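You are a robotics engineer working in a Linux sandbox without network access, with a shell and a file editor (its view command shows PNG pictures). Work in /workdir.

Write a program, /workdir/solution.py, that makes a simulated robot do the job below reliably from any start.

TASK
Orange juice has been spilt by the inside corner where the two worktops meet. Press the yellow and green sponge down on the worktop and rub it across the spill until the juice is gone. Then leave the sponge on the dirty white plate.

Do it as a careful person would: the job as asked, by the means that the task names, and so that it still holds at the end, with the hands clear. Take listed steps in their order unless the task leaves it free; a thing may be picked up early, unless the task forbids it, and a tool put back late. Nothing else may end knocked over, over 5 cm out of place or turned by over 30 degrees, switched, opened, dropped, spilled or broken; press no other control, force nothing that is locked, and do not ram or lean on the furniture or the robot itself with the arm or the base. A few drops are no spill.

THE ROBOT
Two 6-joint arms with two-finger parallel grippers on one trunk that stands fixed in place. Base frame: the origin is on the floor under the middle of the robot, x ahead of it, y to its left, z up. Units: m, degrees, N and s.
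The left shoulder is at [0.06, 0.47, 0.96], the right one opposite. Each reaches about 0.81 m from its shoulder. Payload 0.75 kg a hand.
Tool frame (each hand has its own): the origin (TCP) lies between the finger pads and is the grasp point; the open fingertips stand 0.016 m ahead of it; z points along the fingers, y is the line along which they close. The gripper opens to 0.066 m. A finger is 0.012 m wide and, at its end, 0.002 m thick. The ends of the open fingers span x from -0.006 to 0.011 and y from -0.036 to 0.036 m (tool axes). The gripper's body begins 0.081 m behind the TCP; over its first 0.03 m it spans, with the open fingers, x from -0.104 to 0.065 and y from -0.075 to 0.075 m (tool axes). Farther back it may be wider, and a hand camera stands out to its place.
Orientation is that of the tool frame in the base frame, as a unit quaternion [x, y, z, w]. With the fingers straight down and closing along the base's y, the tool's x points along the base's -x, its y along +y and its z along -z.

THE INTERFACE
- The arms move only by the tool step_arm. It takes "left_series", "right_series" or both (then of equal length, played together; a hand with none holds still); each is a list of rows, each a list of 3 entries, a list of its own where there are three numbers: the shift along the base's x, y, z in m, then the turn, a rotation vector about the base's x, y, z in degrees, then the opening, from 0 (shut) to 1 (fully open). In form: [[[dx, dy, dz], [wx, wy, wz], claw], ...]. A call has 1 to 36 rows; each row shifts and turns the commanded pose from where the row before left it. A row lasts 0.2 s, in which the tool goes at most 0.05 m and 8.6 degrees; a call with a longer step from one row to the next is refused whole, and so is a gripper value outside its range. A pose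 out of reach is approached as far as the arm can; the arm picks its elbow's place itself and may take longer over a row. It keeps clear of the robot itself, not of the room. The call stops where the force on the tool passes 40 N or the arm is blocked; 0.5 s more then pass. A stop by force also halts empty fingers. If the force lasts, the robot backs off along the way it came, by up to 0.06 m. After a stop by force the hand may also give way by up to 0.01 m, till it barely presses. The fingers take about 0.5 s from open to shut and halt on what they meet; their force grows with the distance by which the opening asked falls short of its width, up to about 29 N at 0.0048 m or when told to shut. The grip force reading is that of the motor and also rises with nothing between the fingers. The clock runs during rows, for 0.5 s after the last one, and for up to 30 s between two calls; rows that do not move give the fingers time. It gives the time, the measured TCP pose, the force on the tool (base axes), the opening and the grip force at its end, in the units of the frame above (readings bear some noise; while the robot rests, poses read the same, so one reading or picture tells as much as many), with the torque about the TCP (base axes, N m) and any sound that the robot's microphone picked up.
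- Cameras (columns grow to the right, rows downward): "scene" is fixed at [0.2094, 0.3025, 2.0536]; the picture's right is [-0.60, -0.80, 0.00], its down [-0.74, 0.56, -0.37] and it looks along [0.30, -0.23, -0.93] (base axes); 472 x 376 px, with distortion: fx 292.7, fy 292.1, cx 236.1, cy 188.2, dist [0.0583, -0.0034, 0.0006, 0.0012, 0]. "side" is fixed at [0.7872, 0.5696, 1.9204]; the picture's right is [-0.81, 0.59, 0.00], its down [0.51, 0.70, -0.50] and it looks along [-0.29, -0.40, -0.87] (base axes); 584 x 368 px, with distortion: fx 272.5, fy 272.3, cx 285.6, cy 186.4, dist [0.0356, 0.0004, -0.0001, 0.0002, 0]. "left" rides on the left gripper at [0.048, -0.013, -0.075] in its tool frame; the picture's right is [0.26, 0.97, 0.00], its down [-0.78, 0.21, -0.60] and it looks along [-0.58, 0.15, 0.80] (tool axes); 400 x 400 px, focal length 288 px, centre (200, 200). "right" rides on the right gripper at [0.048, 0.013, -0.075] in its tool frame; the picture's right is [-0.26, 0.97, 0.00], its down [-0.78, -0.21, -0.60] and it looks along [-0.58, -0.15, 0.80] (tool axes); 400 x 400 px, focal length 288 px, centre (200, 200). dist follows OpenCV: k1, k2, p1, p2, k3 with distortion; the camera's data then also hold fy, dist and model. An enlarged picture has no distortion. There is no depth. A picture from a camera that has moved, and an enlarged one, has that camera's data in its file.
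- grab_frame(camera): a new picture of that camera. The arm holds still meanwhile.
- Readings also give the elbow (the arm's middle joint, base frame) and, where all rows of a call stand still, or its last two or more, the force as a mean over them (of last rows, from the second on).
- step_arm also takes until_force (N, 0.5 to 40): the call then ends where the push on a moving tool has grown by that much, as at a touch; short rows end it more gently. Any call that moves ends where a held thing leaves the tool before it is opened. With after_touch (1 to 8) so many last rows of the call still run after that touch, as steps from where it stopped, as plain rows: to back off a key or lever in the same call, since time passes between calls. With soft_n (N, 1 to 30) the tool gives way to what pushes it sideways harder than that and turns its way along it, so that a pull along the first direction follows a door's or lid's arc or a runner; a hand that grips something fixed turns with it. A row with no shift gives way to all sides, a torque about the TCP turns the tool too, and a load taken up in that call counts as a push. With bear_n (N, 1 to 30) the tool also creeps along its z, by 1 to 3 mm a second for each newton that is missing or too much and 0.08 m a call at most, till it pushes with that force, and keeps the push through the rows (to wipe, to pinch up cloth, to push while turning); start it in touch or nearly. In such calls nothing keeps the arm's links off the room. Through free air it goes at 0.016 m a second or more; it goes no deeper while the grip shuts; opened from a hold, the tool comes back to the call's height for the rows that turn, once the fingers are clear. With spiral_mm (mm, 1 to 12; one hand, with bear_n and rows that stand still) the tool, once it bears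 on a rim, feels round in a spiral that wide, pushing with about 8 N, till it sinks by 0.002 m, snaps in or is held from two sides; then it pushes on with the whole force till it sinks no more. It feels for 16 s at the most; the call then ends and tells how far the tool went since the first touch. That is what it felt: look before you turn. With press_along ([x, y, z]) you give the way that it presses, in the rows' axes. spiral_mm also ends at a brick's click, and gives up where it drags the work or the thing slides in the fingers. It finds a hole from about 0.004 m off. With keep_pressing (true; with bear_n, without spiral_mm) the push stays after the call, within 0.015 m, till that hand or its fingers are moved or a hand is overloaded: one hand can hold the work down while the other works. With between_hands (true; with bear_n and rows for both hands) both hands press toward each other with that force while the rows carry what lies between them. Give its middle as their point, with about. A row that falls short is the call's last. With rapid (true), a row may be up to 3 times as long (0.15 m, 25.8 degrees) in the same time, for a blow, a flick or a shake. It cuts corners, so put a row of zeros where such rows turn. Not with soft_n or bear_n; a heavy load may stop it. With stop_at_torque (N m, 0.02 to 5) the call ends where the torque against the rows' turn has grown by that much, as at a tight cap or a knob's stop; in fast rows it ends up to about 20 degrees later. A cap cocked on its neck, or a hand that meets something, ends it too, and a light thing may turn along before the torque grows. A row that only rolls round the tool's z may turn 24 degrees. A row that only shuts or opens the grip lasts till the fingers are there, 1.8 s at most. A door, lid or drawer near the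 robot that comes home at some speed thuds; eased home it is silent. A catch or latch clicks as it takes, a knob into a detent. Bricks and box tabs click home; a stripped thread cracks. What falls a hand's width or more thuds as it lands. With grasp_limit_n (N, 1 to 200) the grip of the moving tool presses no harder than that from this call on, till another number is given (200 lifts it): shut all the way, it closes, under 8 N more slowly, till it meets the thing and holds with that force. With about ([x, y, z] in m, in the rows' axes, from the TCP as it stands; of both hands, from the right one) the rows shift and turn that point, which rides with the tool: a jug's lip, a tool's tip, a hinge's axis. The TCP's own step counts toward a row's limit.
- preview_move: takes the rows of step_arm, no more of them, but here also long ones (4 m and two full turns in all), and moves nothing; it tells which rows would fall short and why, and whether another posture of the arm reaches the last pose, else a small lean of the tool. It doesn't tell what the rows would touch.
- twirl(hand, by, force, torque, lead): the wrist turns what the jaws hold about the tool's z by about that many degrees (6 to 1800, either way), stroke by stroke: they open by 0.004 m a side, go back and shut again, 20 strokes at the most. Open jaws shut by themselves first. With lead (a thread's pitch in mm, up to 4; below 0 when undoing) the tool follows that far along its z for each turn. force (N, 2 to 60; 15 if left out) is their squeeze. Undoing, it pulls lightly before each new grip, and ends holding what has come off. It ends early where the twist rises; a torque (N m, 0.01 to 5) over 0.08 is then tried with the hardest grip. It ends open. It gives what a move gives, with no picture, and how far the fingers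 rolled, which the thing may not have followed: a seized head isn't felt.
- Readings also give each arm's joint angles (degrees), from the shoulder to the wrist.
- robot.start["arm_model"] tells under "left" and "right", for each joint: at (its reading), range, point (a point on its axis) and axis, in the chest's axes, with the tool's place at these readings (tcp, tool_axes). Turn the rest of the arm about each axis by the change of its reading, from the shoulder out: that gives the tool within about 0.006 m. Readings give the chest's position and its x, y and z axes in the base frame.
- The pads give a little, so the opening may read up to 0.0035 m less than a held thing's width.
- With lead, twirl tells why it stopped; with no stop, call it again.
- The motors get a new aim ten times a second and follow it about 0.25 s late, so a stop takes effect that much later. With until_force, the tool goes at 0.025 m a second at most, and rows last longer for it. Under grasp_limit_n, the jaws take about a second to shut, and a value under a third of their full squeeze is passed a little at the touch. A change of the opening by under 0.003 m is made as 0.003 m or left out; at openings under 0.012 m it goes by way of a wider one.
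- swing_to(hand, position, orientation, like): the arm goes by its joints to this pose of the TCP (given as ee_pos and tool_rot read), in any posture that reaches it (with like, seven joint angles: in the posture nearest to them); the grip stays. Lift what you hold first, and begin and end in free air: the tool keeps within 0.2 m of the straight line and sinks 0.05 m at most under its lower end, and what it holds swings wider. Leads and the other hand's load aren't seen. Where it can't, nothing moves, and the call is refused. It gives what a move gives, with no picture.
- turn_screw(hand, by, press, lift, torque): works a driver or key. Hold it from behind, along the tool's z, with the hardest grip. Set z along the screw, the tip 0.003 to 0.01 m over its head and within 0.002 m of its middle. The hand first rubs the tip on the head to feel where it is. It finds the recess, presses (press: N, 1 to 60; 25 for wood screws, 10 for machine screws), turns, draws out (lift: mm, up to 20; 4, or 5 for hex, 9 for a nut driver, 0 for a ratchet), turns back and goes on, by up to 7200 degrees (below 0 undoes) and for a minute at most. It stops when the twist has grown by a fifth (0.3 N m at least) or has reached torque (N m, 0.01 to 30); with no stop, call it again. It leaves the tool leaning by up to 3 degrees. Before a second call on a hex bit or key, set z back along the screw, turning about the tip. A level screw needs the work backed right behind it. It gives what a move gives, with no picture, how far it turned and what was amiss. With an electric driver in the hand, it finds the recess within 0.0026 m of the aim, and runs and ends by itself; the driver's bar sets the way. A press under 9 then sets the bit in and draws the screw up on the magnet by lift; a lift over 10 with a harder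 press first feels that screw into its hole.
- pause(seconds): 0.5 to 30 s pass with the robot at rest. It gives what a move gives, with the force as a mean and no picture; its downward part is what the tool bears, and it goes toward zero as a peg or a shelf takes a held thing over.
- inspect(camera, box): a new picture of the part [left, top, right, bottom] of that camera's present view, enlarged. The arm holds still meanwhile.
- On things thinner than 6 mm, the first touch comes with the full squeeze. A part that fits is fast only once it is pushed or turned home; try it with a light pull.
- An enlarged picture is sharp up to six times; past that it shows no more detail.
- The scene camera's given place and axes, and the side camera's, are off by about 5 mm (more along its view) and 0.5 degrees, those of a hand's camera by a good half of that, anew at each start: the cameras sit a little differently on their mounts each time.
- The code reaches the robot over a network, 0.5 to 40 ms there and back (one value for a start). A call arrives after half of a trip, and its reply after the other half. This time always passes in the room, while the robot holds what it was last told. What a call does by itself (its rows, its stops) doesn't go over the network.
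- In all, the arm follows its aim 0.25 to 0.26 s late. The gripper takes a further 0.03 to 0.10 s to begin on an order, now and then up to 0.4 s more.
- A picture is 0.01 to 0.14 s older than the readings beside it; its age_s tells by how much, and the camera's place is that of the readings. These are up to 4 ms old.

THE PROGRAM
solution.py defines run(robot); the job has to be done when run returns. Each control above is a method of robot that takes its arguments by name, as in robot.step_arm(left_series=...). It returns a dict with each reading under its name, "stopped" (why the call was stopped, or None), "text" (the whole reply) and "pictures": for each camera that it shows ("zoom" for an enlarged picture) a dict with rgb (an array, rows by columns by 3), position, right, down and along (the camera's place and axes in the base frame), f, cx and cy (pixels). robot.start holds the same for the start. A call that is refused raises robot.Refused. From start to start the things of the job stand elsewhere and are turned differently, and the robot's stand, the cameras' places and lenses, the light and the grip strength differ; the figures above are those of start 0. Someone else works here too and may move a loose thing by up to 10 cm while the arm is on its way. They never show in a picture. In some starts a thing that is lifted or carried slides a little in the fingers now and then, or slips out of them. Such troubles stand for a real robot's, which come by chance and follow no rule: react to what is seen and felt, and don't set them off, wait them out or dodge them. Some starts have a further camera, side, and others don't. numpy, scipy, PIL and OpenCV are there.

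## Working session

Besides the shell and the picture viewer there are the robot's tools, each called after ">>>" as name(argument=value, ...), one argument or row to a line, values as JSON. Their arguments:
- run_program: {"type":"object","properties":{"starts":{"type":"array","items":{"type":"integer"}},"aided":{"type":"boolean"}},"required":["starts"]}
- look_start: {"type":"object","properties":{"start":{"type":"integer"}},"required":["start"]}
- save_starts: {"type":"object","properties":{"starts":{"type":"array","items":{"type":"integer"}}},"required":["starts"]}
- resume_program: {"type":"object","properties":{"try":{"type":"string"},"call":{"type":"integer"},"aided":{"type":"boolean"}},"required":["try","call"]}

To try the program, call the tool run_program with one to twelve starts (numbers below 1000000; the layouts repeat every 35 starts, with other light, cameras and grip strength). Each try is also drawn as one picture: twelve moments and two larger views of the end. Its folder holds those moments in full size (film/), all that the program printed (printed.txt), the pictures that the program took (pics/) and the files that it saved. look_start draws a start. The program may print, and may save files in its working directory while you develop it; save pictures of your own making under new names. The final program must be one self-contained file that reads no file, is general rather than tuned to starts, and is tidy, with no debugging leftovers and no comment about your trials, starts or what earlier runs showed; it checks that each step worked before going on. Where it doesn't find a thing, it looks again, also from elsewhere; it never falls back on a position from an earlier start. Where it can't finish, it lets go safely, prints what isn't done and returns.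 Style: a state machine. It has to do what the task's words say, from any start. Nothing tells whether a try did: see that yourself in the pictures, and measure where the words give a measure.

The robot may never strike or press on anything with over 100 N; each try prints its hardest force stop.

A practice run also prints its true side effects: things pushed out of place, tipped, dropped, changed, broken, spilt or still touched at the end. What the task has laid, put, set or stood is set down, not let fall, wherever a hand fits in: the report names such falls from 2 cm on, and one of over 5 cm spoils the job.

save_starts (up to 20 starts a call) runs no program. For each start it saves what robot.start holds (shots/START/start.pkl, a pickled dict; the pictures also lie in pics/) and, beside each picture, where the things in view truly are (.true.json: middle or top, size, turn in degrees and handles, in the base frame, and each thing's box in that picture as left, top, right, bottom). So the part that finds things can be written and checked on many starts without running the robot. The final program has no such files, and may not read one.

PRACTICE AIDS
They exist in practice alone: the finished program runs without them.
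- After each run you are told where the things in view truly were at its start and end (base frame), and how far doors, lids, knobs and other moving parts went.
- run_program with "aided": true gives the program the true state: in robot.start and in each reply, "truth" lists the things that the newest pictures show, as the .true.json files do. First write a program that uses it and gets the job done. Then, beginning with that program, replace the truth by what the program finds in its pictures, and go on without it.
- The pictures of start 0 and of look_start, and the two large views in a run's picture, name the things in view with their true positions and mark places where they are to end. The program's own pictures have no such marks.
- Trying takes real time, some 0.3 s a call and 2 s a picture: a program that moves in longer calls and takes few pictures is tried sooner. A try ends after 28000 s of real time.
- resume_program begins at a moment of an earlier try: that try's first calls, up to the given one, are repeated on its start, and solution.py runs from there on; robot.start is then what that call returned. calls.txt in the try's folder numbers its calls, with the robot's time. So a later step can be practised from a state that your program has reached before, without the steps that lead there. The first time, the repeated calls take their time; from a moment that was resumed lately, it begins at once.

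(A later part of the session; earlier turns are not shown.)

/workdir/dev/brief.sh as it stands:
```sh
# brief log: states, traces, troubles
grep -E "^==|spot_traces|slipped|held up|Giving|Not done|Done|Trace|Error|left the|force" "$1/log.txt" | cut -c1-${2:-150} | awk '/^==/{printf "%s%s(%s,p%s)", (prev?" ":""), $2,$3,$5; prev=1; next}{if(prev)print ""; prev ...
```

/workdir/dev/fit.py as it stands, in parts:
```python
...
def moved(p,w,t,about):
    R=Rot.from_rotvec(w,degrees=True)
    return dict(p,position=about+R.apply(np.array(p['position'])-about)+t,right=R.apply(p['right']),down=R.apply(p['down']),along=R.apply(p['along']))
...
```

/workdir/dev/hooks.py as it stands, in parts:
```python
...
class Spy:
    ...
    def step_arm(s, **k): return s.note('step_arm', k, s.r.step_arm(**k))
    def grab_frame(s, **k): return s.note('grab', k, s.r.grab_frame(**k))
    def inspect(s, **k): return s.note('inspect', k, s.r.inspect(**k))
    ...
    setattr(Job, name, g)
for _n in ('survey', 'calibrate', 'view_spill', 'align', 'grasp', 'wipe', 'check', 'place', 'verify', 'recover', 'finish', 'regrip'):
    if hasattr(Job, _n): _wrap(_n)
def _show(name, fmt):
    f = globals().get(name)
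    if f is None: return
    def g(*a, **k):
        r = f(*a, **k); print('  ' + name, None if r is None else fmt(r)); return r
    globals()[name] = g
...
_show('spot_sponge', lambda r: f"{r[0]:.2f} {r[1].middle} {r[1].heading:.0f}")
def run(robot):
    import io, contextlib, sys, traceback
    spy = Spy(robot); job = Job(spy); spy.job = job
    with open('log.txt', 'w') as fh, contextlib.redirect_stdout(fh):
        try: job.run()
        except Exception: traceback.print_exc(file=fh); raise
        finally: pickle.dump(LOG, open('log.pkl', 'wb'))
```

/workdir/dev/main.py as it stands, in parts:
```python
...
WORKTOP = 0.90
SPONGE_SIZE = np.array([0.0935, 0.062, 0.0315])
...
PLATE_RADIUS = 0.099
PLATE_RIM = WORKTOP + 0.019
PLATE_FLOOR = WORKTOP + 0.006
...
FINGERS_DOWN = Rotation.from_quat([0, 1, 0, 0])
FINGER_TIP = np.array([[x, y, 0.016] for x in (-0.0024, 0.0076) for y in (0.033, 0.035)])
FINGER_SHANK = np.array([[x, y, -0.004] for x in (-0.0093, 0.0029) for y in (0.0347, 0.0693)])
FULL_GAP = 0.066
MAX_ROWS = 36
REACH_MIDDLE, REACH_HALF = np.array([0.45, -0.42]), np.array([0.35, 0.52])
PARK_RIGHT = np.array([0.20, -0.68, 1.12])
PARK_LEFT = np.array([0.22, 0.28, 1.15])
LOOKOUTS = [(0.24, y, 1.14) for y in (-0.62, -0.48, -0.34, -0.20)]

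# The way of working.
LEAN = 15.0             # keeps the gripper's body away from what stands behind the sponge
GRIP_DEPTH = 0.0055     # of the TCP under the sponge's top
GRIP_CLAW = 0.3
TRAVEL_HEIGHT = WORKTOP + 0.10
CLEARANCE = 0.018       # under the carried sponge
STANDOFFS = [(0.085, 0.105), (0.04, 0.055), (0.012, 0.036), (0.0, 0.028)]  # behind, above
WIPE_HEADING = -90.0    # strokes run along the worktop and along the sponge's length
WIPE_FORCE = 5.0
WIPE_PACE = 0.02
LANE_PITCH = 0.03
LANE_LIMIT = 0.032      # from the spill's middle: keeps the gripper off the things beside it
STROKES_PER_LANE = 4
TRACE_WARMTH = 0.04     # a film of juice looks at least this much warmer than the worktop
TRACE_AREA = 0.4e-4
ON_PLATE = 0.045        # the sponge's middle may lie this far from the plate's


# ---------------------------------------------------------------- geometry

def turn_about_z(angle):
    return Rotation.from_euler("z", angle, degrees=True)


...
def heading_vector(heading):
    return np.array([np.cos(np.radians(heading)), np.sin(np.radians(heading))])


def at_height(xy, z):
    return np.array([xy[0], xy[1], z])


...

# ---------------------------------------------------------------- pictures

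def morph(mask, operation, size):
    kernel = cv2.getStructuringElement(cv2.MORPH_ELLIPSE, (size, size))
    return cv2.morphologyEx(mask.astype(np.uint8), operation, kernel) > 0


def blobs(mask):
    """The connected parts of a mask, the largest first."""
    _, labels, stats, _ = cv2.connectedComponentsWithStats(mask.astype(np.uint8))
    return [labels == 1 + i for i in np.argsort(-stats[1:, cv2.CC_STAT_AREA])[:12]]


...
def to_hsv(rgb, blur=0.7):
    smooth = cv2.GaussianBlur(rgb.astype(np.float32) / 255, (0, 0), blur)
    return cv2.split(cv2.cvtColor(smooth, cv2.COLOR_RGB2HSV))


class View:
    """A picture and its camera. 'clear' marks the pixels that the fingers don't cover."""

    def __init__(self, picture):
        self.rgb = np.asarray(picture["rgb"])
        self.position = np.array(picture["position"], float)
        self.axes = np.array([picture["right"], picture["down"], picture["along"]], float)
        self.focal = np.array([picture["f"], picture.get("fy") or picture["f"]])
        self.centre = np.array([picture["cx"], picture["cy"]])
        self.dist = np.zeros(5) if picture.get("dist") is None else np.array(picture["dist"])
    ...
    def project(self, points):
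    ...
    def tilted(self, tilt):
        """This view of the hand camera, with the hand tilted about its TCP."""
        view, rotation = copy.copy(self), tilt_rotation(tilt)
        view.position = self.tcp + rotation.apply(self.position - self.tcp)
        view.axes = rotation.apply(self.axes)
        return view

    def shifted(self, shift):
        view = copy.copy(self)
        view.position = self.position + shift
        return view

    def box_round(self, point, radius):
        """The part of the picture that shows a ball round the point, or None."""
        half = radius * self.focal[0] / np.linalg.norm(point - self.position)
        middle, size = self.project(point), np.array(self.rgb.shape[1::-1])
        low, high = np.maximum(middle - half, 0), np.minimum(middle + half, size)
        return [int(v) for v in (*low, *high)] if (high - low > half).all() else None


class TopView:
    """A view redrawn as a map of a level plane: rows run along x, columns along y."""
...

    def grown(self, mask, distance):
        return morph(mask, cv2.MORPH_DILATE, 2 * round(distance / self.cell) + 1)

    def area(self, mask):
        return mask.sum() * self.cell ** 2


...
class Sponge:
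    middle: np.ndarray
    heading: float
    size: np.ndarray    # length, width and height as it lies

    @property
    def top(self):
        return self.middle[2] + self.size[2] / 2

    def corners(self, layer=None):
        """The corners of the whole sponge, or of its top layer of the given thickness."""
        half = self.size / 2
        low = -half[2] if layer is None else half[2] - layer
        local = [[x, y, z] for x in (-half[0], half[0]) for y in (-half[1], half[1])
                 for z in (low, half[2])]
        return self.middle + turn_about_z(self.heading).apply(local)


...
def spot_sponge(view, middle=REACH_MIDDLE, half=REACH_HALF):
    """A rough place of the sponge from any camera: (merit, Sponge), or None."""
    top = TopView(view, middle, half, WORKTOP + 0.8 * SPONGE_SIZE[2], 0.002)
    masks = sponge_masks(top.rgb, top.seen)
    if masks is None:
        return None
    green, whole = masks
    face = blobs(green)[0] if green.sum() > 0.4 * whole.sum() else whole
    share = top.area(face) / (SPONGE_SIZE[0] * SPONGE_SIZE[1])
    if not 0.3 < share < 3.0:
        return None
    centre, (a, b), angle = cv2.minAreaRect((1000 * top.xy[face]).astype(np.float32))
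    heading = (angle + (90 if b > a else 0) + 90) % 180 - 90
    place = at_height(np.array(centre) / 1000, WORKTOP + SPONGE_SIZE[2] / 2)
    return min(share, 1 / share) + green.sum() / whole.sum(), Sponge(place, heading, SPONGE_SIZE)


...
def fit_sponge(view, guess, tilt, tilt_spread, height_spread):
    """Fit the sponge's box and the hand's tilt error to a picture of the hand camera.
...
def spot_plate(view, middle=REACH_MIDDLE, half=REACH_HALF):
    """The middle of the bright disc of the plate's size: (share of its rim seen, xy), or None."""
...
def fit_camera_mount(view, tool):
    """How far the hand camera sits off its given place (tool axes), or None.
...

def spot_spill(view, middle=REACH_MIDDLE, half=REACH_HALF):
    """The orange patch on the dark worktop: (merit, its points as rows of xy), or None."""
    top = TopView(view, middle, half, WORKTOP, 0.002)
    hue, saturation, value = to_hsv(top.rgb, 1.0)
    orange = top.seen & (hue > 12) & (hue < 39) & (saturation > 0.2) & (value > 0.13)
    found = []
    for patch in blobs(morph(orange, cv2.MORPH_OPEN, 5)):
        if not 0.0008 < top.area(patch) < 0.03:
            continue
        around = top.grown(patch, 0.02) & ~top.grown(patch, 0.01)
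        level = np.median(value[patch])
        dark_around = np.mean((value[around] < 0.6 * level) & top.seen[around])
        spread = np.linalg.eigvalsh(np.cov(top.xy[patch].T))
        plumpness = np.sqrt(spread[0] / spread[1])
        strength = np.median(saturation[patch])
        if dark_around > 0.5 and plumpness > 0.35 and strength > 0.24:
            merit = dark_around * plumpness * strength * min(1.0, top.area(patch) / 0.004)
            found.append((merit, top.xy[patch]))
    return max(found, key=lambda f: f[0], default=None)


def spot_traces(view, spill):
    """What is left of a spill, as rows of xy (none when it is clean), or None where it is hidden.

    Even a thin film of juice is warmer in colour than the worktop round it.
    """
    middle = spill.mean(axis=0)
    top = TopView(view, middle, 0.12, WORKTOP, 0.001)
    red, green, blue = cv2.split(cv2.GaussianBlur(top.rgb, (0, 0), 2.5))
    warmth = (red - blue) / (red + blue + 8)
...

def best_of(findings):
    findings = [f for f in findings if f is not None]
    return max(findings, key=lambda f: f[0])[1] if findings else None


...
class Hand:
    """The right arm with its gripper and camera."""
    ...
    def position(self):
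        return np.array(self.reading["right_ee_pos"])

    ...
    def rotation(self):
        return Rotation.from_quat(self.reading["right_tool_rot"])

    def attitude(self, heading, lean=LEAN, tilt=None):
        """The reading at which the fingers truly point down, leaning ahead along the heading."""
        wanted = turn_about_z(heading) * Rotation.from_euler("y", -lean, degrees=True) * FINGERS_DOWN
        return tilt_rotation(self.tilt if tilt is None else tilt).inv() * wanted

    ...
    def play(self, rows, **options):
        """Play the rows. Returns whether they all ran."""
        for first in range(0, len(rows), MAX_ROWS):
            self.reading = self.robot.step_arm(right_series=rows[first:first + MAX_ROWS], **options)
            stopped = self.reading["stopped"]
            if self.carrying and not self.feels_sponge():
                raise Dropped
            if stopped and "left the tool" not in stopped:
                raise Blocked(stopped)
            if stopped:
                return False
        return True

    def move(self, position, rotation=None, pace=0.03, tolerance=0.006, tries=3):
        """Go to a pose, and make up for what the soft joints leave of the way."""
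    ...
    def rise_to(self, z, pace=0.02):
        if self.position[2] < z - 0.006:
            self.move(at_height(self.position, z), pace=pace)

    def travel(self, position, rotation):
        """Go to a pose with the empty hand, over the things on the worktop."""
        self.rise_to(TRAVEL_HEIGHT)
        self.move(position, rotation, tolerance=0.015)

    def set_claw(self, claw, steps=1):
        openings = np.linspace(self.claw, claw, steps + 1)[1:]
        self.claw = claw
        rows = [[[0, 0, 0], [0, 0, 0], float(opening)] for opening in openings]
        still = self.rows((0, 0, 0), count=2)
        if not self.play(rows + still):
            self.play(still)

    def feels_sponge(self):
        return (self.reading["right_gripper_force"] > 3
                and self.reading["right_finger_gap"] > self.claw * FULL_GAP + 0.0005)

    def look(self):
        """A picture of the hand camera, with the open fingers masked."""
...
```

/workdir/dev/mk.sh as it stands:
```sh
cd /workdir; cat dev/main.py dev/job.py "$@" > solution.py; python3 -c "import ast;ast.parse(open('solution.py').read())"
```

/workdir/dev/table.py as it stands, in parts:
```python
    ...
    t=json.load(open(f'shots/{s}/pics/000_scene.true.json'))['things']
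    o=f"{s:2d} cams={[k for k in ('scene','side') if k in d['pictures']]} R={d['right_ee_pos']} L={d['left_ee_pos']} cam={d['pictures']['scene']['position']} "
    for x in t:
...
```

View /workdir/dev/a.png

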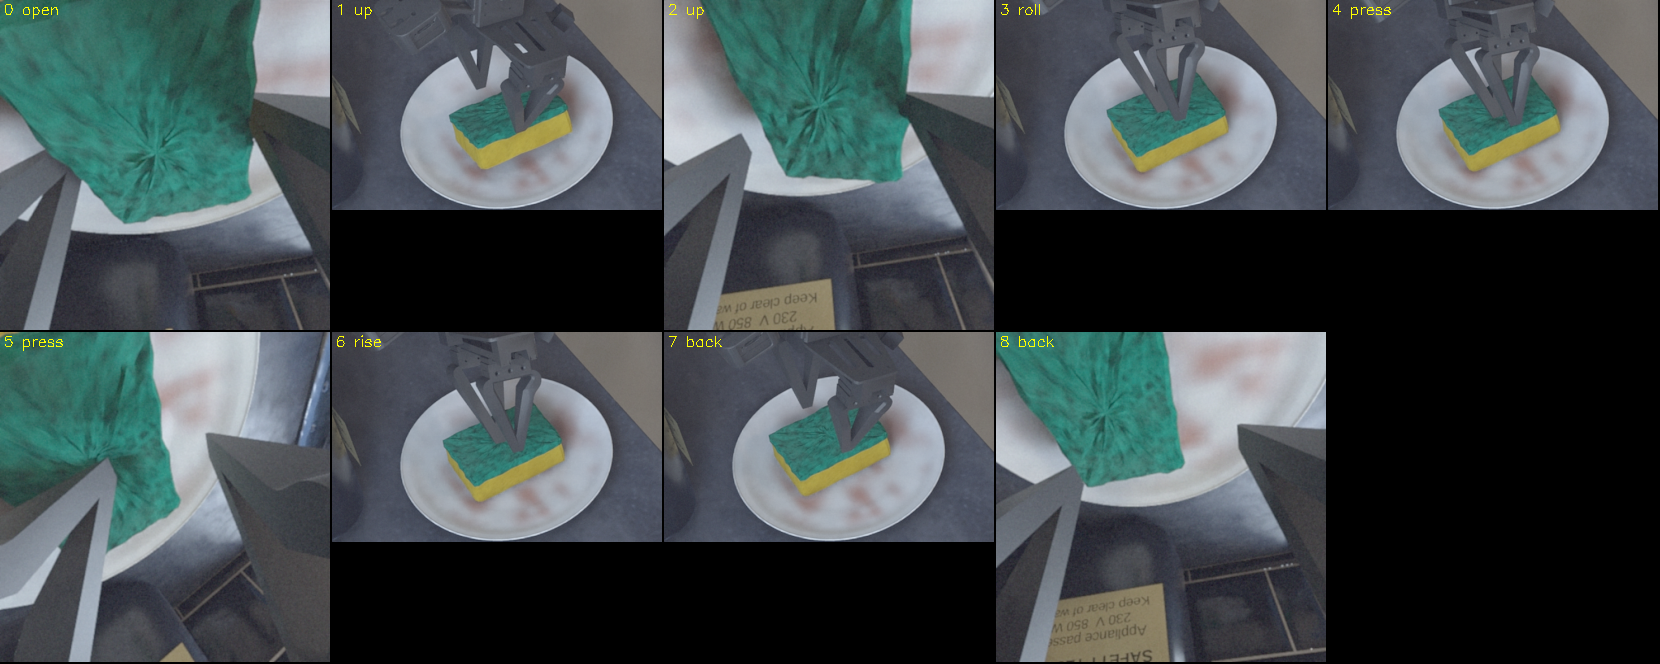

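```bash
cd /workdir; python3 - <<'E'
s=open('dev/main.py').read()
def rep(a,b):
    global s
    assert s.count(a)==1,(a,s.count(a))
    s=s.replace(a,b)
a=s.index("# The way of working."); b=s.index("# ---------------------------------------------------------------- geometry")
s=s[:a]+'''# The way of working.
LEAN = 15.0             # keeps the gripper's body away from what stands behind the sponge
TRAVEL_HEIGHT = WORKTOP + 0.10
STANDOFFS = [(0.085, 0.105), (0.04, 0.055), (0.016, 0.036), (0.004, 0.028)]  # behind, above
AIM_ASIDE = 0.0008      # the soft arm drifts this far sideways on its way down
GRIP_DEPTH = 0.0055     # of the TCP under the sponge's top
GRIP_CLAW = 0.3
CLEARANCE = 0.018       # under the carried sponge
WIPE_HEADING = -90.0    # strokes run along the worktop and along the sponge's length
WIPE_FORCE = 4.0
WIPE_PACE = 0.017
LANE_LIMIT = 0.038      # from the spill's middle: keeps the gripper off the things beside it
STROKES_PER_LANE = 4
TRACE_WARMTH = 0.035    # a film of juice looks at least this much warmer than the worktop
TRACE_AREA = 0.3e-4
ON_PLATE = 0.04         # the sponge's middle may lie this far from the plate's


'''+s[b:]
rep("FULL_GAP = 0.066\n","FULL_GAP = 0.066\nTIP_AHEAD = 0.016\nARM_RADIUS = 0.075\n")
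rep("FINGER_TIP = np.array([[x, y, 0.016]","FINGER_TIP = np.array([[x, y, TIP_AHEAD]")
rep("TIP_AHEAD = 0.016\nARM_RADIUS","ARM_RADIUS")
rep("FINGER_TIP = np.array(","TIP_AHEAD = 0.016\nFINGER_TIP = np.array(")
rep("MAX_ROWS = 36\n","SHOULDER = np.array([0.06, -0.47, 0.96])\nMAX_ROWS = 36\n")
rep('''"""A picture and its camera. 'clear' marks the pixels that the fingers don't cover."""''','''"""A picture and its camera. 'clear' marks the pixels that the robot doesn't cover."""''')
rep('''    def box_round(self, point, radius):
        """The part of the picture that shows a ball round the point, or None."""
        half = radius * self.focal[0] / np.linalg.norm(point - self.position)
''','''    def pixels_for(self, length, point):
        return length * self.focal[0] / max((point - self.position) @ self.axes[2], 0.05)

    def box_round(self, point, radius):
        """The part of the picture that shows a ball round the point, or None."""
        half = self.pixels_for(radius, point)
''')
rep('''    def grown(self, mask, distance):''','''    def mask_of(self, points):
        mask = np.zeros(self.seen.shape, bool)
        cells = np.round((points - self.origin) / self.cell).astype(int)
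        mask[tuple(np.clip(cells, 0, np.array(mask.shape) - 1).T)] = True
        return morph(mask, cv2.MORPH_CLOSE, 5)

    def grown(self, mask, distance):''')
rep("heading = (angle + (90 if b > a else 0) + 90) % 180 - 90","heading = like_heading(angle + (90 if b > a else 0), -30)")
rep('''def at_height(xy, z):''','''def like_heading(heading, reference):
    """Of the heading and its opposite, the one nearer to the reference."""
    return reference + (heading - reference + 90) % 180 - 90


def at_height(xy, z):''')
rep('''def spot_spill(view, middle=REACH_MIDDLE, half=REACH_HALF):
    """The orange patch on the dark worktop: (merit, its points as rows of xy), or None."""
    top = TopView(view, middle, half, WORKTOP, 0.002)
    hue, saturation, value = to_hsv(top.rgb, 1.0)
    orange = top.seen & (hue > 12) & (hue < 39) & (saturation > 0.2) & (value > 0.13)
    found = []
    for patch in blobs(morph(orange, cv2.MORPH_OPEN, 5)):
''','''def orange_mask(top):
    hue, saturation, value = to_hsv(top.rgb, 1.0)
    return top.seen & (hue > 12) & (hue < 39) & (saturation > 0.2) & (value > 0.13)


def spot_spill(view, middle=REACH_MIDDLE, half=REACH_HALF):
    """The orange patch on the dark worktop: (merit, its points as rows of xy), or None."""
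    top = TopView(view, middle, half, WORKTOP, 0.002)
    _, saturation, value = to_hsv(top.rgb, 1.0)
    found = []
    for patch in blobs(morph(orange_mask(top), cv2.MORPH_OPEN, 5)):
''')
a=s.index("def spot_traces("); b=s.index("def best_of(")
s=s[:a]+'''def match_spill(view, spill):
    """The shift that lays a known spill on what a close view shows of it, or None."""
    reach = 20
    top = TopView(view, spill.mean(axis=0), 0.13, WORKTOP, 0.002)
    votes = (2 * orange_mask(top) - 1) * top.seen
    shape = top.mask_of(spill)[reach:-reach, reach:-reach]
    score = cv2.matchTemplate(votes.astype(np.float32), shape.astype(np.float32), cv2.TM_CCORR)
    if score.max() < 0.4 * shape.sum():
        return None
    return (np.array(np.unravel_index(score.argmax(), score.shape)) - reach) * top.cell


def spot_traces(view, spill):
    """What is left of a spill, as rows of xy (none when it is clean), or None where it is hidden.

    Even a thin film of juice is warmer in colour than the worktop round it, once the
    bluish sheen of the daylight is allowed for.
    """
    middle = spill.mean(axis=0)
    top = TopView(view, middle, 0.12, WORKTOP, 0.001)
    red, green, blue = cv2.split(cv2.GaussianBlur(top.rgb, (0, 0), 2.5))
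    warmth = (red - blue) / (red + blue + 8)
    wet = top.mask_of(spill)
    zone = top.grown(wet, 0.018)
    ring = top.grown(wet, 0.048) & ~zone & top.seen
    if top.area(ring) < 0.004:
        return None
    whitish = (blue > 2.2 * np.percentile(blue[ring], 35) + 10) & (warmth < 0.1)
    greenish = green - (red + blue) / 2 > 0.15 * green + 3
    bare = top.seen & ~top.grown(whitish | greenish, 0.006)
    ring &= bare
    if top.area(ring) < 0.004 or bare[zone].mean() < 0.5:
        return None
    terms = np.dstack([np.ones_like(warmth), top.xy - middle, np.log(blue + 4)])
    plain = ring
    for _ in range(4):
        excess = warmth - terms @ np.linalg.lstsq(terms[plain], warmth[plain], rcond=None)[0]
        noise = np.median(np.abs(excess[ring]))
        plain = ring & (np.abs(excess) < 3 * noise + 0.002)
    traces = zone & bare & (excess > max(TRACE_WARMTH, 5 * noise))
    return top.xy[traces] if top.area(traces) > TRACE_AREA else np.empty((0, 2))


'''+s[b:]
rep('''    def attitude(self, heading''','''    @property
    def heading(self):
        across = self.rotation.apply([0, 1, 0])
        return np.degrees(np.arctan2(-across[0], across[1]))

    def attitude(self, heading''')
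rep('''    def travel(self, position, rotation):''','''    def sink_to(self, z, tolerance):
        """Go straight down, with no sideways correction that would rub on what is beside."""
        for _ in range(4):
            if self.position[2] - z < tolerance:
                return
            self.play(self.rows([0, 0, z - self.position[2]], pace=0.007))

    def travel(self, position, rotation):''')
s+='''
    def masked_in(self, view):
        """A fixed camera's view with this arm marked as not clear."""
        back = self.rotation.apply([0, 0, -0.1])
        joints = [SHOULDER, np.array(self.reading["right_elbow"]),
                  self.position + 2 * back, self.position + back]
        arm = np.zeros(view.clear.shape, np.uint8)
        for point in np.vstack([np.linspace(a, b, 12) for a, b in zip(joints, joints[1:])]):
            middle = np.clip(view.project(point), -1e4, 1e4).astype(int)
            cv2.circle(arm, middle.tolist(), int(view.pixels_for(ARM_RADIUS, point)), 1, -1)
        view.clear = arm == 0
        return view
'''
open('dev/main.py','w').write(s)
E
cat > dev/job.py <<'E'


# ---------------------------------------------------------------- the job

class GiveUp(Exception):
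    """The job can't be finished."""


class Job:
    """The state machine. Each state is a method that returns the next state, or None at the end.

    begin > survey > calibrate > map_spill > align > straddle > grasp > wipe <> check
          > place > verify > finish; after a trouble: recover > survey > align ...
    """

    MAX_VISITS = 20

    def __init__(self, robot):
        self.robot = robot
        self.hand = Hand(robot)
        self.cameras = [name for name in ("scene", "side") if name in robot.start["pictures"]]
        self.sponge = self.plate = self.spill = None
        self.spill_in = {}          # the untouched spill as each camera places it
        self.bias = {}              # what to add to each camera's places
        self.dirty = None           # the points that are to be wiped next
        self.tilt = None            # the hand's tilt error at the sponge
        self.aim = AIM_ASIDE
        self.hold_height = None     # of the TCP over the underside of the held sponge
        self.rounds_left = 7
        self.clean_looks = 0        # rounds in a row after which no juice showed
        self.returns_left = 2       # how often the sponge may be fetched back to wipe again
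        self.clean = self.placed = False

    def run(self):
        state, visits = self.begin, Counter()
        try:
            while state is not None:
                visits[state] += 1
                if visits[state] > self.MAX_VISITS:
                    raise GiveUp(f"too many tries at the step '{state.__name__}'")
                try:
                    state = state()
                except Dropped:
                    print("The sponge slipped out of the fingers.")
                    state = self.recover
                except (Blocked, self.robot.Refused) as trouble:
                    print(f"The arm was held up: {trouble}")
                    state = self.recover
        except GiveUp as reason:
            self.give_up(reason)
        self.report()

    # ---- finding the things

    def begin(self):
        """Take the left arm out of the way."""
        shift = PARK_LEFT - self.robot.start["left_ee_pos"]
        self.robot.step_arm(left_series=self.hand.rows(shift))
        return self.survey

    def survey(self):
        """Find the things with the arm out of view; look round by hand for any that is missing."""
        hand = self.hand
        hand.travel(PARK_RIGHT, hand.attitude(-30, 0))
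        views, lookouts = self.fixed_views(), list(LOOKOUTS)
        mapped = self.dirty is not None
        while True:
            self.sponge = best_of(map(spot_sponge, views))
            self.plate = best_of(map(spot_plate, views))
            self.spill = self.spill if mapped else best_of(map(spot_spill, views))
            things = {"sponge": self.sponge, "plate": self.plate, "spill": self.spill}
            missing = [name for name, thing in things.items() if thing is None]
            if not missing:
                break
            if not lookouts:
                raise GiveUp("not found: " + ", ".join(missing))
            hand.travel(np.array(lookouts.pop(0)), hand.attitude(0, 0))
            views.append(hand.look().tilted(hand.tilt))
        if mapped:
            return self.align
        for camera in self.cameras:
            view = self.close_up(camera, self.spill)
            found = view and spot_spill(view, self.spill.mean(axis=0), 0.12)
            if found:
                self.spill_in[camera] = found[1]
        return self.calibrate

    def calibrate(self):
        """See the fingertips against the plate, to learn where the hand camera really sits."""
        for aside, height in ((0.0, 0.085), (0.012, 0.075), (-0.008, 0.075)):
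            view = self.look_down_at(self.plate - [0.01, aside], height)
            mount = fit_camera_mount(view, self.hand.rotation)
            if mount is not None:
                self.hand.mount = self.hand.mount + mount
                break
            found = spot_plate(view, self.plate, 0.25)
            self.plate = found[1] if found else self.plate
        return self.map_spill

    def map_spill(self):
        """Take the spill's outline from above, and its place from close by in the wiping pose."""
        hand, middle = self.hand, self.spill.mean(axis=0)
        found = spot_spill(self.look_down_at(middle, 0.15), middle, 0.14)
        if found is None:
            return self.survey
        spill = self.spill_in["right"] = found[1]
        over = (middle + spill.mean(axis=0)) / 2 - 0.01 * heading_vector(WIPE_HEADING)
        hand.travel(at_height(over, TRAVEL_HEIGHT), hand.attitude(WIPE_HEADING))
        hand.sink_to(WORKTOP + 0.06, 0.008)
        shift = match_spill(hand.look(), spill)
        self.spill = self.dirty = spill if shift is None else spill + shift
        for camera, points in self.spill_in.items():
            if 0.8 < len(points) / len(spill) < 1.25:
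                self.bias[camera] = self.spill.mean(axis=0) - points.mean(axis=0)
        return self.align

    def fixed_views(self):
        views = []
        for camera in self.cameras:
            view = View(self.robot.grab_frame(camera=camera)["pictures"][camera])
            views.append(view.shifted(at_height(self.bias.get(camera, (0, 0)), 0)))
        return views

    def close_up(self, camera, points):
        """An enlarged picture of a patch of the worktop, or None where it is out of view."""
        middle = at_height(points.mean(axis=0), WORKTOP)
        box = View(self.robot.start["pictures"][camera]).box_round(middle, 0.13)
        return box and View(self.robot.inspect(camera=camera, box=box)["pictures"]["zoom"])

    def look_down_at(self, xy, height):
        upright = self.hand.attitude(0, 0, tilt=(0, 0))
        self.hand.travel(at_height(xy - [0.05, 0], WORKTOP + height), upright)
        return self.hand.look()

    def follow_plate(self):
        """Look where the plate is now, as it may have been moved."""
        plate = best_of(map(spot_plate, self.fixed_views()))
        self.plate = self.plate if plate is None else plate

    def floor_at(self, xy):
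        """The height of what a sponge would rest on at this place."""
        distance = np.linalg.norm(self.plate - xy[:2])
        return np.interp(distance, [0.03, 0.07, 0.11, 0.13],
                         [PLATE_FLOOR, PLATE_RIM - 0.005, PLATE_RIM - 0.005, WORKTOP])

    # ---- taking the sponge

    def align(self):
        """Bring the open fingers over the sponge in stages, with a new look at each."""
        hand, sponge, tilt = self.hand, self.sponge, self.hand.tilt
        hand.rise_to(TRAVEL_HEIGHT)
        stage = 0
        for _ in range(len(STANDOFFS) + 8):
            behind, above = STANDOFFS[stage]
            last = stage == len(STANDOFFS) - 1
            offset = turn_about_z(sponge.heading).apply([behind, self.aim, 0])
            hand.move(at_height(sponge.middle - offset, sponge.top + above),
                      hand.attitude(sponge.heading, tilt=tilt), pace=0.02,
                      tolerance=0.001 if last else 0.008, tries=2)
            seen = self.measure_sponge(hand.look(), sponge, tilt, afresh=stage == 0)
            if seen is None:
                return self.survey
            jump = np.linalg.norm(seen[0].middle - sponge.middle)
            turned = abs(seen[0].heading - sponge.heading)
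            sponge, tilt = seen
            aside = (sponge.middle - hand.position)[:2] @ heading_vector(sponge.heading + 90)
            if jump > (0.03 if stage == 0 else 0.015) or turned > 15:
                hand.rise_to(TRAVEL_HEIGHT)
                stage = 0
            elif not last:
                stage += 1
            elif abs(aside - self.aim) < 0.001:
                if self.tilt is None:
                    hand.tilt = tilt
                self.sponge, self.tilt = sponge, tilt
                return self.straddle
        return self.survey

    def measure_sponge(self, view, guess, tilt, afresh):
        """The sponge's pose and the hand's tilt error from one picture, or None."""
        guesses = [guess]
        if afresh:
            found = spot_sponge(view.tilted(tilt), guess.middle, 0.16)
            if found is None:
                return None
            middle, heading = found[1].middle, like_heading(found[1].heading, guess.heading)
            guesses = [Sponge(at_height(middle, self.floor_at(middle) + size[2] / 2), heading, size)
                       for size in (SPONGE_SIZE, SPONGE_SIZE[[0, 2, 1]])]
        spreads = (4.0, 0.005) if afresh else (1.5, 0.004)
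        fits = [fit_sponge(view, g, tilt, *spreads) for g in guesses]
        fits = [fit for fit in fits if fit is not None and fit[0] < 0.0015]
        return min(fits, key=lambda fit: fit[0])[1:] if fits else None

    def sponge_roll(self, guess, tilt):
        """How far the sponge at the fingers is tipped toward its left side, or None if not there."""
        fit = fit_sponge(self.hand.look(), guess, tilt, 6.0, 0.004)
        if fit is None or fit[0] > 0.004 or np.linalg.norm(fit[1].middle - guess.middle) > 0.03:
            return None
        return (fit[2] - tilt) @ heading_vector(guess.heading)

    def straddle(self):
        """Dip the fingertips past the sponge's edges. The fit is tight: see that none has caught."""
        hand, sponge = self.hand, self.sponge
        hand.sink_to(sponge.top + TIP_AHEAD - 0.008, 0.002)
        roll = self.sponge_roll(sponge, self.tilt)
        if roll is not None and abs(roll) < 1.0:
            return self.grasp
        if roll is not None:
            self.aim = np.clip(self.aim - 0.0012 * np.sign(roll), -0.002, 0.003)
        self.draw_out()
        return self.align

    def grasp(self):
        """Go down round the sponge, pinch it deep and lift it a little."""
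        hand, sponge = self.hand, self.sponge
        hand.sink_to(sponge.top - GRIP_DEPTH, 0.001)
        hand.set_claw(GRIP_CLAW)
        if not hand.feels_sponge():
            return self.recover
        self.hold_height = hand.position[2] - (sponge.top - sponge.size[2])
        hand.carrying, self.placed = True, False
        hand.rise_to(hand.position[2] + CLEARANCE)
        return self.wipe if self.rounds_left else self.place

    def carry(self, xy, heading):
        """Take the sponge to a place, low over the worktop or over the plate's rim."""
        hand = self.hand
        way = np.linspace(hand.position[:2], xy, 30)
        by_plate = np.linalg.norm(way - self.plate, axis=1).min() < PLATE_RADIUS + 0.06
        height = (PLATE_RIM if by_plate else WORKTOP) + self.hold_height + CLEARANCE
        hand.rise_to(height)
        hand.move(at_height(xy, height), hand.attitude(heading), pace=0.025)

    # ---- wiping

    def wipe(self):
        """Press the sponge on the worktop and rub it to and fro across the juice."""
        self.follow_plate()
        hand, corners = self.hand, self.strokes()
        self.carry(corners[0], WIPE_HEADING)
        hand.move(at_height(corners[0], WORKTOP + self.hold_height + 0.002), pace=0.008,
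                  tolerance=0.005, tries=2)
        rows = hand.rows((0, 0, 0), count=3)
        for start, end in zip(corners, corners[1:]):
            rows += hand.rows(at_height(end - start, 0), pace=WIPE_PACE)
        try:
            hand.play(rows, bear_n=WIPE_FORCE, press_along=[0, 0, -1])
        except Blocked as trouble:
            print(f"A stroke was held up: {trouble}")
            self.clean_looks = 0
        return self.check

    def strokes(self):
        """The corners of a zigzag that rubs every dirty point and stays short of the plate."""
        length, width, _ = self.sponge.size
        low, high = self.dirty.min(axis=0), self.dirty.max(axis=0)
        spread = max(0.0, (high[0] - low[0]) / 2 - width / 4)
        count = 1 + int(np.ceil(2 * spread / (0.55 * width)))
        lanes = (low[0] + high[0]) / 2 + np.linspace(spread, -spread, count)
        spill_x = (self.spill[:, 0].min() + self.spill[:, 0].max()) / 2
        lanes = np.clip(lanes, spill_x - LANE_LIMIT, spill_x + LANE_LIMIT)
        ends = [high[1] + 0.03, low[1] - 0.03]
        gap = max(0.0, np.abs(lanes - self.plate[0]).min() - width / 2)
        if gap < PLATE_RADIUS and self.plate[1] > high[1]:
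            rim = self.plate[1] - np.sqrt(PLATE_RADIUS ** 2 - gap ** 2)
            ends[0] = np.clip(rim - length / 2 - 0.02, high[1] - 0.03, ends[0])
        return [np.array([x, ends[i % 2]]) for x in lanes for i in range(STROKES_PER_LANE + 1)]

    def check(self):
        """Take the sponge aside and look for juice. After a clean look, all is wiped once more."""
        aside = [self.spill[:, 0].mean(), self.spill[:, 1].min() - 0.10]
        self.carry(np.array(aside), WIPE_HEADING)
        self.hand.look()
        findings = []
        for camera in self.cameras:
            view = camera in self.spill_in and self.close_up(camera, self.spill_in[camera])
            if view:
                findings.append(self.traces_in(camera, self.hand.masked_in(view)))
        traces = max((f for f in findings if f is not None), key=len, default=[])
        self.dirty = traces if len(traces) else self.spill
        self.clean_looks = 0 if len(traces) else self.clean_looks + 1
        self.clean = self.clean_looks >= 2
        self.rounds_left = 0 if self.clean else self.rounds_left - 1
        return self.wipe if self.rounds_left else self.place

    def traces_in(self, camera, view):
        traces = spot_traces(view, self.spill_in[camera])
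        return None if traces is None else traces + self.bias.get(camera, 0)

    # ---- putting the sponge down

    def place(self):
        """Set the sponge down in the middle of the plate."""
        for _ in range(4):
            self.follow_plate()
            if np.linalg.norm(self.plate - self.hand.position[:2]) < 0.015:
                break
            self.carry(self.plate, 0)
        self.set_down()
        return self.verify

    def set_down(self):
        """Lower the sponge, if it is held, till it rests; then let go."""
        hand = self.hand
        if hand.carrying:
            rest = self.floor_at(hand.position) + self.hold_height
            hand.move(at_height(hand.position, rest), pace=0.008, tolerance=0.003)
            hand.carrying = False
        if hand.claw < 1:
            hand.set_claw(1.0, steps=5)
            self.draw_out()
        hand.rise_to(TRAVEL_HEIGHT, pace=0.01)

    def draw_out(self):
        """Lift the open fingers just clear of the sponge, and free it if it clings to one.

        For that the hand rolls, so that the other finger holds the sponge down.
        """
        hand, size = self.hand, self.sponge.size
        level, heading = hand.rotation, hand.heading
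        lying = Sponge(at_height(hand.position, self.floor_at(hand.position) + size[2] / 2),
                       heading, size)
        above = at_height(lying.middle, lying.top + TIP_AHEAD + 0.012)
        hand.rise_to(above[2], pace=0.01)
        for _ in range(3):
            roll = self.sponge_roll(lying, hand.tilt)
            if roll is None or abs(roll) < 9:
                return
            side = -np.sign(roll)
            axis = at_height(heading_vector(heading), 0)
            rolled = Rotation.from_rotvec(30 * side * axis, degrees=True) * level
            over = above + turn_about_z(heading).apply([0, 0.006 * side, 0])
            hand.claw = 0.6
            hand.move(over, rolled, tolerance=0.004, tries=1)
            hand.move(over - [0, 0, 0.011], rolled, pace=0.005, tolerance=0.002)
            hand.move(over + [0, 0, 0.011], rolled, pace=0.01, tries=2)
            hand.claw = 1.0
            hand.move(above + [0, 0, 0.004], level, pace=0.01, tries=2)

    def verify(self):
        """See from close by that the juice is gone and that the sponge lies on the plate."""
        view = self.look_down_at(self.spill_in["right"].mean(axis=0), 0.15)
        traces = self.traces_in("right", view)
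        if traces is not None:
            self.clean = len(traces) == 0
        if not self.clean and self.returns_left:
            self.returns_left -= 1
            self.dirty = self.spill if traces is None else traces
            self.rounds_left, self.clean_looks = 4, 0
        self.follow_plate()
        view = self.look_down_at(self.plate, 0.15).tilted(self.hand.tilt)
        plate, sponge = spot_plate(view, self.plate, 0.2), spot_sponge(view, self.plate, 0.2)
        self.placed = bool(plate and sponge
                           and np.linalg.norm(sponge[1].middle[:2] - plate[1]) < ON_PLATE)
        return self.finish if self.placed and not self.rounds_left else self.survey

    def finish(self):
        """Take the hand clear."""
        self.hand.travel(PARK_RIGHT, self.hand.attitude(-30, 0))
        return None

    # ---- troubles

    def recover(self):
        """Put down what is held and begin again from a new survey."""
        self.set_down()
        return self.survey

    def give_up(self, reason):
        """Let go safely."""
        print(f"Giving up: {reason}.")
        for _ in range(2):
            try:
                return self.set_down()
            except (Dropped, Blocked, self.robot.Refused):
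                self.hand.carrying = False

    def report(self):
        if not self.clean:
            print("Not done: the juice is not known to be gone.")
        if not self.placed:
            print("Not done: the sponge is not known to lie on the plate.")
        if self.clean and self.placed:
            print("Done: the juice is gone and the sponge lies on the plate.")


def run(robot):
    Job(robot).run()
E
python3 - <<'E'
s=open('/workdir/dev/main.py').read()
s=s.replace("""            if self.carrying and not self.feels_sponge():
                raise Dropped""","""            if self.carrying and not self.feels_sponge():
                self.carrying = False
                raise Dropped""")
open('/workdir/dev/main.py','w').write(s)
h=open('/workdir/dev/hooks.py').read()
h=h.replace("'view_spill', 'align', 'grasp',","'map_spill', 'align', 'straddle', 'grasp',")
h=h.replace("def run(robot):","""_show('match_spill', lambda r: r)
_sr = Job.sponge_roll
def _sr2(self, *a):
    r = _sr(self, *a); print('  ROLL', None if r is None else round(r, 1)); return r
Job.sponge_roll = _sr2
def run(robot):""")
open('/workdir/dev/hooks.py','w').write(h)
b=open('/workdir/dev/brief.sh').read()
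b=b.replace('"^==|spot_traces','"^==|ROLL|match_spill|spot_traces')
open('/workdir/dev/brief.sh','w').write(b)
E
cat > dev/brief.py <<'E'
import sys,re,glob
for pat in sys.argv[1:]:
  for r in sorted(glob.glob('/workdir/runs/'+pat),key=lambda x:int(x.split('start')[-1])):
    out=[]
    for l in open(r+'/log.txt'):
        l=l.strip()
        if l.startswith('=='): w=l.split(); out.append(f"{w[1]}@{w[2][1:].split('.')[0]}/{w[4]}")
        elif l.startswith('ROLL'): out.append('r'+l.split()[1])
        elif l.startswith('match_spill'): out.append(re.sub(r'\s+',' ',l[12:]))
        elif l.startswith('spot_traces'): out.append(l.split()[1])
        elif l.startswith('fit_camera_mount None'): out.append('nomount')
        elif re.search('slipped|held up|Giving|Not done|Done|Traceback|Error',l): out.append('\n    !'+l[:130]+'\n   ')
        elif 'stopped' in l or 'thud' in l: out.append('\n    ?'+l[:190]+'\n   ')
    print(r.split('/')[-1],' '.join(out))
E
sh dev/mk.sh dev/hooks.py
```

```text
(no output)
```

>>> run_program(
  starts=[0,3,5,6,4,8,9,10],
  aided=true,
)

```text
start 0: the program ran to its end; ended at 154 s after 104 calls; force stops 0; side effects: none; picture: runs/014_start0/film.png
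truly, at the start (base frame, m): scouring sponge middle [0.47, -0.41, 0.916]; side plate middle [0.421, -0.216, 0.91], turned -93.0 degrees; dish rack middle [0.654, 0.132, 0.943], turned -90.0 degrees
truly, at the end (base frame, m): scouring sponge middle [0.413, -0.212, 0.922]; side plate middle [0.421, -0.216, 0.91], turned -93.0 degrees; tea towel middle [0.02, -0.908, 0.902], its own corners [[-0.147, -0.794, 0.901], [-0.145, -0.799, 0.902], [-0.138, -0.798, 0.904], [-0.134, -0.798, 0.906]], 26% lying open; waste knob middle [0.449, 0.451, 0.91], turned to 70.0 degrees (shut 0.0, open 70.0)
truly, parts that move: waste knob turns from 0 (shut) to 70 (open) degrees: 70 at the start, 70 to 70 on the way, 70 at the end; toaster lever slides from 0 (shut) to 56 (open) mm: -0 at the start, -0 to -0 on the way, -0 at the end; browning dial turns from 0 (shut) to 240 (open) degrees: 60 at the start, 60 to 60 on the way, 60 at the end; right pan cupboard door turns from 0 (shut) to 88 (open) degrees: 0 at the start, 0 to 0 on the way, 0 at the end

start 3: the program ran to its end; ended at 165 s after 109 calls; force stops 0; side effects: none; picture: runs/014_start3/film.png
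truly, at the start (base frame, m): scouring sponge middle [0.42, -0.46, 0.916]; side plate middle [0.393, -0.22, 0.91], turned 102.0 degrees; toaster middle [0.632, -0.445, 0.993], turned -90.0 degrees; toaster lever middle [0.632, -0.497, 1.011], slid to -0.0 (shut 0.0, open 0.056); dish rack middle [0.604, 0.081, 0.943], turned -90.0 degrees; waste knob middle [0.399, 0.401, 0.91], turned to 70.0 degrees (shut 0.0, open 70.0)
truly, at the end (base frame, m): scouring sponge middle [0.4, -0.205, 0.922]; side plate middle [0.393, -0.22, 0.91], turned 102.0 degrees; waste knob middle [0.399, 0.401, 0.91], turned to 70.0 degrees (shut 0.0, open 70.0); tea towel middle [-0.03, -0.958, 0.902], its own corners [[-0.197, -0.844, 0.901], [-0.195, -0.849, 0.902], [-0.189, -0.848, 0.904], [-0.184, -0.848, 0.906]], 26% lying open
truly, parts that move: toaster lever slides from 0 (shut) to 56 (open) mm: -0 at the start, -0 to -0 on the way, -0 at the end; waste knob turns from 0 (shut) to 70 (open) degrees: 70 at the start, 70 to 70 on the way, 70 at the end; browning dial turns from 0 (shut) to 240 (open) degrees: 60 at the start, 60 to 60 on the way, 60 at the end; right pan cupboard door turns from 0 (shut) to 88 (open) degrees: 0 at the start, 0 to 0 on the way, 0 at the end

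start 5: the program ran to its end; ended at 148 s after 103 calls; force stops 0; side effects: none; picture: runs/014_start5/film.png
truly, at the start (base frame, m): scouring sponge middle [0.42, -0.41, 0.916]; side plate middle [0.394, -0.257, 0.91], turned -168.0 degrees; toaster middle [0.632, -0.395, 0.993], turned -90.0 degrees; dish rack middle [0.604, 0.132, 0.943], turned -90.0 degrees; toaster lever middle [0.632, -0.446, 1.011], slid to -0.0 (shut 0.0, open 0.056); browning dial middle [0.632, -0.539, 0.945], turned to 60.0 degrees (shut 0.0, open 240.0)
truly, at the end (base frame, m): scouring sponge middle [0.384, -0.264, 0.922]; side plate middle [0.394, -0.257, 0.91], turned -168.0 degrees; waste knob middle [0.399, 0.451, 0.91], turned to 70.0 degrees (shut 0.0, open 70.0); tea towel middle [-0.03, -0.908, 0.902], its own corners [[-0.197, -0.794, 0.901], [-0.195, -0.799, 0.902], [-0.188, -0.798, 0.904], [-0.184, -0.798, 0.906]], 26% lying open
truly, parts that move: toaster lever slides from 0 (shut) to 56 (open) mm: -0 at the start, -0 to -0 on the way, -0 at the end; browning dial turns from 0 (shut) to 240 (open) degrees: 60 at the start, 60 to 60 on the way, 60 at the end; waste knob turns from 0 (shut) to 70 (open) degrees: 70 at the start, 70 to 70 on the way, 70 at the end; right pan cupboard door turns from 0 (shut) to 88 (open) degrees: 0 at the start, 0 to 0 on the way, 0 at the end

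start 6: the program ran to its end; ended at 152 s after 102 calls; force stops 0; side effects: none; picture: runs/014_start6/film.png
truly, at the start (base frame, m): scouring sponge middle [0.37, -0.41, 0.916]; side plate middle [0.328, -0.189, 0.91], turned -81.0 degrees; dish rack middle [0.554, 0.131, 0.943], turned -90.0 degrees; toaster middle [0.582, -0.395, 0.993], turned -90.0 degrees; toaster lever middle [0.582, -0.447, 1.011], slid to -0.0 (shut 0.0, open 0.056); waste knob middle [0.349, 0.451, 0.91], turned to 70.0 degrees (shut 0.0, open 70.0)
truly, at the end (base frame, m): scouring sponge middle [0.309, -0.204, 0.923]; side plate middle [0.328, -0.189, 0.91], turned -81.0 degrees; waste knob middle [0.349, 0.451, 0.91], turned to 70.0 degrees (shut 0.0, open 70.0); dish rack middle [0.554, 0.131, 0.943], turned -90.0 degrees; tea towel middle [-0.08, -0.908, 0.902], its own corners [[-0.247, -0.794, 0.901], [-0.245, -0.799, 0.902], [-0.239, -0.798, 0.904], [-0.234, -0.798, 0.906]], 26% lying open
truly, parts that move: toaster lever slides from 0 (shut) to 56 (open) mm: -0 at the start, -0 to -0 on the way, -0 at the end; waste knob turns from 0 (shut) to 70 (open) degrees: 70 at the start, 70 to 70 on the way, 70 at the end; browning dial turns from 0 (shut) to 240 (open) degrees: 60 at the start, 60 to 60 on the way, 60 at the end; right pan cupboard door turns from 0 (shut) to 88 (open) degrees: 0 at the start, 0 to 0 on the way, 0 at the end

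start 4: the program ran to its end; ended at 153 s after 102 calls; force stops 0; side effects: none; picture: runs/014_start4/film.png
truly, at the start (base frame, m): scouring sponge middle [0.37, -0.41, 0.916]; side plate middle [0.343, -0.181, 0.91], turned 112.0 degrees; toaster middle [0.582, -0.395, 0.993], turned -90.0 degrees; dish rack middle [0.554, 0.132, 0.943], turned -90.0 degrees; toaster lever middle [0.582, -0.446, 1.011], slid to -0.0 (shut 0.0, open 0.056); waste knob middle [0.349, 0.451, 0.91], turned to 70.0 degrees (shut 0.0, open 70.0)
truly, at the end (base frame, m): scouring sponge middle [0.331, -0.178, 0.922]; side plate middle [0.343, -0.181, 0.91], turned 112.0 degrees; waste knob middle [0.349, 0.451, 0.91], turned to 70.0 degrees (shut 0.0, open 70.0); dish rack middle [0.554, 0.132, 0.943], turned -90.0 degrees; tea towel middle [-0.08, -0.908, 0.902], its own corners [[-0.247, -0.794, 0.901], [-0.245, -0.799, 0.902], [-0.238, -0.798, 0.904], [-0.234, -0.798, 0.906]], 26% lying open
truly, parts that move: toaster lever slides from 0 (shut) to 56 (open) mm: -0 at the start, -0 to -0 on the way, -0 at the end; waste knob turns from 0 (shut) to 70 (open) degrees: 70 at the start, 70 to 70 on the way, 70 at the end; browning dial turns from 0 (shut) to 240 (open) degrees: 60 at the start, 60 to 60 on the way, 60 at the end

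start 8: the program ran to its end; ended at 153 s after 104 calls; force stops 0; side effects: none; picture: runs/014_start8/film.png
truly, at the start (base frame, m): scouring sponge middle [0.42, -0.46, 0.916]; side plate middle [0.418, -0.269, 0.91], turned -10.0 degrees; dish rack middle [0.604, 0.082, 0.943], turned -90.0 degrees; toaster middle [0.632, -0.445, 0.993], turned -90.0 degrees; toaster lever middle [0.632, -0.496, 1.011], slid to -0.0 (shut 0.0, open 0.056); waste knob middle [0.399, 0.401, 0.91], turned to 70.0 degrees (shut 0.0, open 70.0)
truly, at the end (base frame, m): scouring sponge middle [0.413, -0.273, 0.922]; side plate middle [0.418, -0.269, 0.91], turned -10.0 degrees; waste knob middle [0.399, 0.401, 0.91], turned to 70.0 degrees (shut 0.0, open 70.0); tea towel middle [-0.03, -0.958, 0.902], its own corners [[-0.197, -0.844, 0.901], [-0.195, -0.849, 0.902], [-0.188, -0.848, 0.904], [-0.184, -0.848, 0.906]], 26% lying open
truly, parts that move: toaster lever slides from 0 (shut) to 56 (open) mm: -0 at the start, -0 to -0 on the way, -0 at the end; waste knob turns from 0 (shut) to 70 (open) degrees: 70 at the start, 70 to 70 on the way, 70 at the end; browning dial turns from 0 (shut) to 240 (open) degrees: 60 at the start, 60 to 60 on the way, 60 at the end; right pan cupboard door turns from 0 (shut) to 88 (open) degrees: 0 at the start, 0 to 0 on the way, 0 at the end

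start 9: the program ran to its end; ended at 207 s after 154 calls; force stops 0; side effects: none; picture: runs/014_start9/film.png
truly, at the start (base frame, m): scouring sponge middle [0.47, -0.41, 0.916]; side plate middle [0.442, -0.194, 0.91], turned 28.0 degrees; dish rack middle [0.654, 0.132, 0.943], turned -90.0 degrees; waste knob middle [0.449, 0.451, 0.91], turned to 70.0 degrees (shut 0.0, open 70.0); toaster middle [0.682, -0.395, 0.993], turned -90.0 degrees
truly, at the end (base frame, m): scouring sponge middle [0.432, -0.174, 0.922]; side plate middle [0.442, -0.194, 0.91], turned 28.0 degrees; tea towel middle [0.02, -0.908, 0.902], its own corners [[-0.147, -0.794, 0.901], [-0.145, -0.799, 0.902], [-0.138, -0.798, 0.904], [-0.134, -0.798, 0.906]], 26% lying open; waste knob middle [0.449, 0.451, 0.91], turned to 70.0 degrees (shut 0.0, open 70.0)
truly, parts that move: waste knob turns from 0 (shut) to 70 (open) degrees: 70 at the start, 70 to 70 on the way, 70 at the end; toaster lever slides from 0 (shut) to 56 (open) mm: -0 at the start, -0 to -0 on the way, -0 at the end; browning dial turns from 0 (shut) to 240 (open) degrees: 60 at the start, 60 to 60 on the way, 60 at the end; right pan cupboard door turns from 0 (shut) to 88 (open) degrees: 0 at the start, 0 to 0 on the way, 0 at the end

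start 10: the program ran to its end; ended at 168 s after 112 calls; force stops 0; side effects: none; picture: runs/014_start10/film.png
truly, at the start (base frame, m): scouring sponge middle [0.42, -0.41, 0.916]; side plate middle [0.404, -0.226, 0.91], turned 76.0 degrees; dish rack middle [0.604, 0.132, 0.943], turned -90.0 degrees; toaster middle [0.632, -0.395, 0.993], turned -90.0 degrees; toaster lever middle [0.632, -0.446, 1.011], slid to -0.0 (shut 0.0, open 0.056)
truly, at the end (base frame, m): scouring sponge middle [0.439, -0.159, 0.922]; side plate middle [0.44, -0.166, 0.91], turned 74.0 degrees; waste knob middle [0.399, 0.451, 0.91], turned to 70.0 degrees (shut 0.0, open 70.0); tea towel middle [-0.03, -0.908, 0.902], its own corners [[-0.197, -0.794, 0.901], [-0.195, -0.799, 0.902], [-0.188, -0.798, 0.904], [-0.184, -0.798, 0.906]], 26% lying open
truly, parts that move: toaster lever slides from 0 (shut) to 56 (open) mm: -0 at the start, -0 to -0 on the way, -0 at the end; waste knob turns from 0 (shut) to 70 (open) degrees: 70 at the start, 70 to 70 on the way, 70 at the end; browning dial turns from 0 (shut) to 240 (open) degrees: 60 at the start, 60 to 60 on the way, 60 at the end; right pan cupboard door turns from 0 (shut) to 88 (open) degrees: 0 at the start, 0 to 0 on the way, 0 at the end
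```

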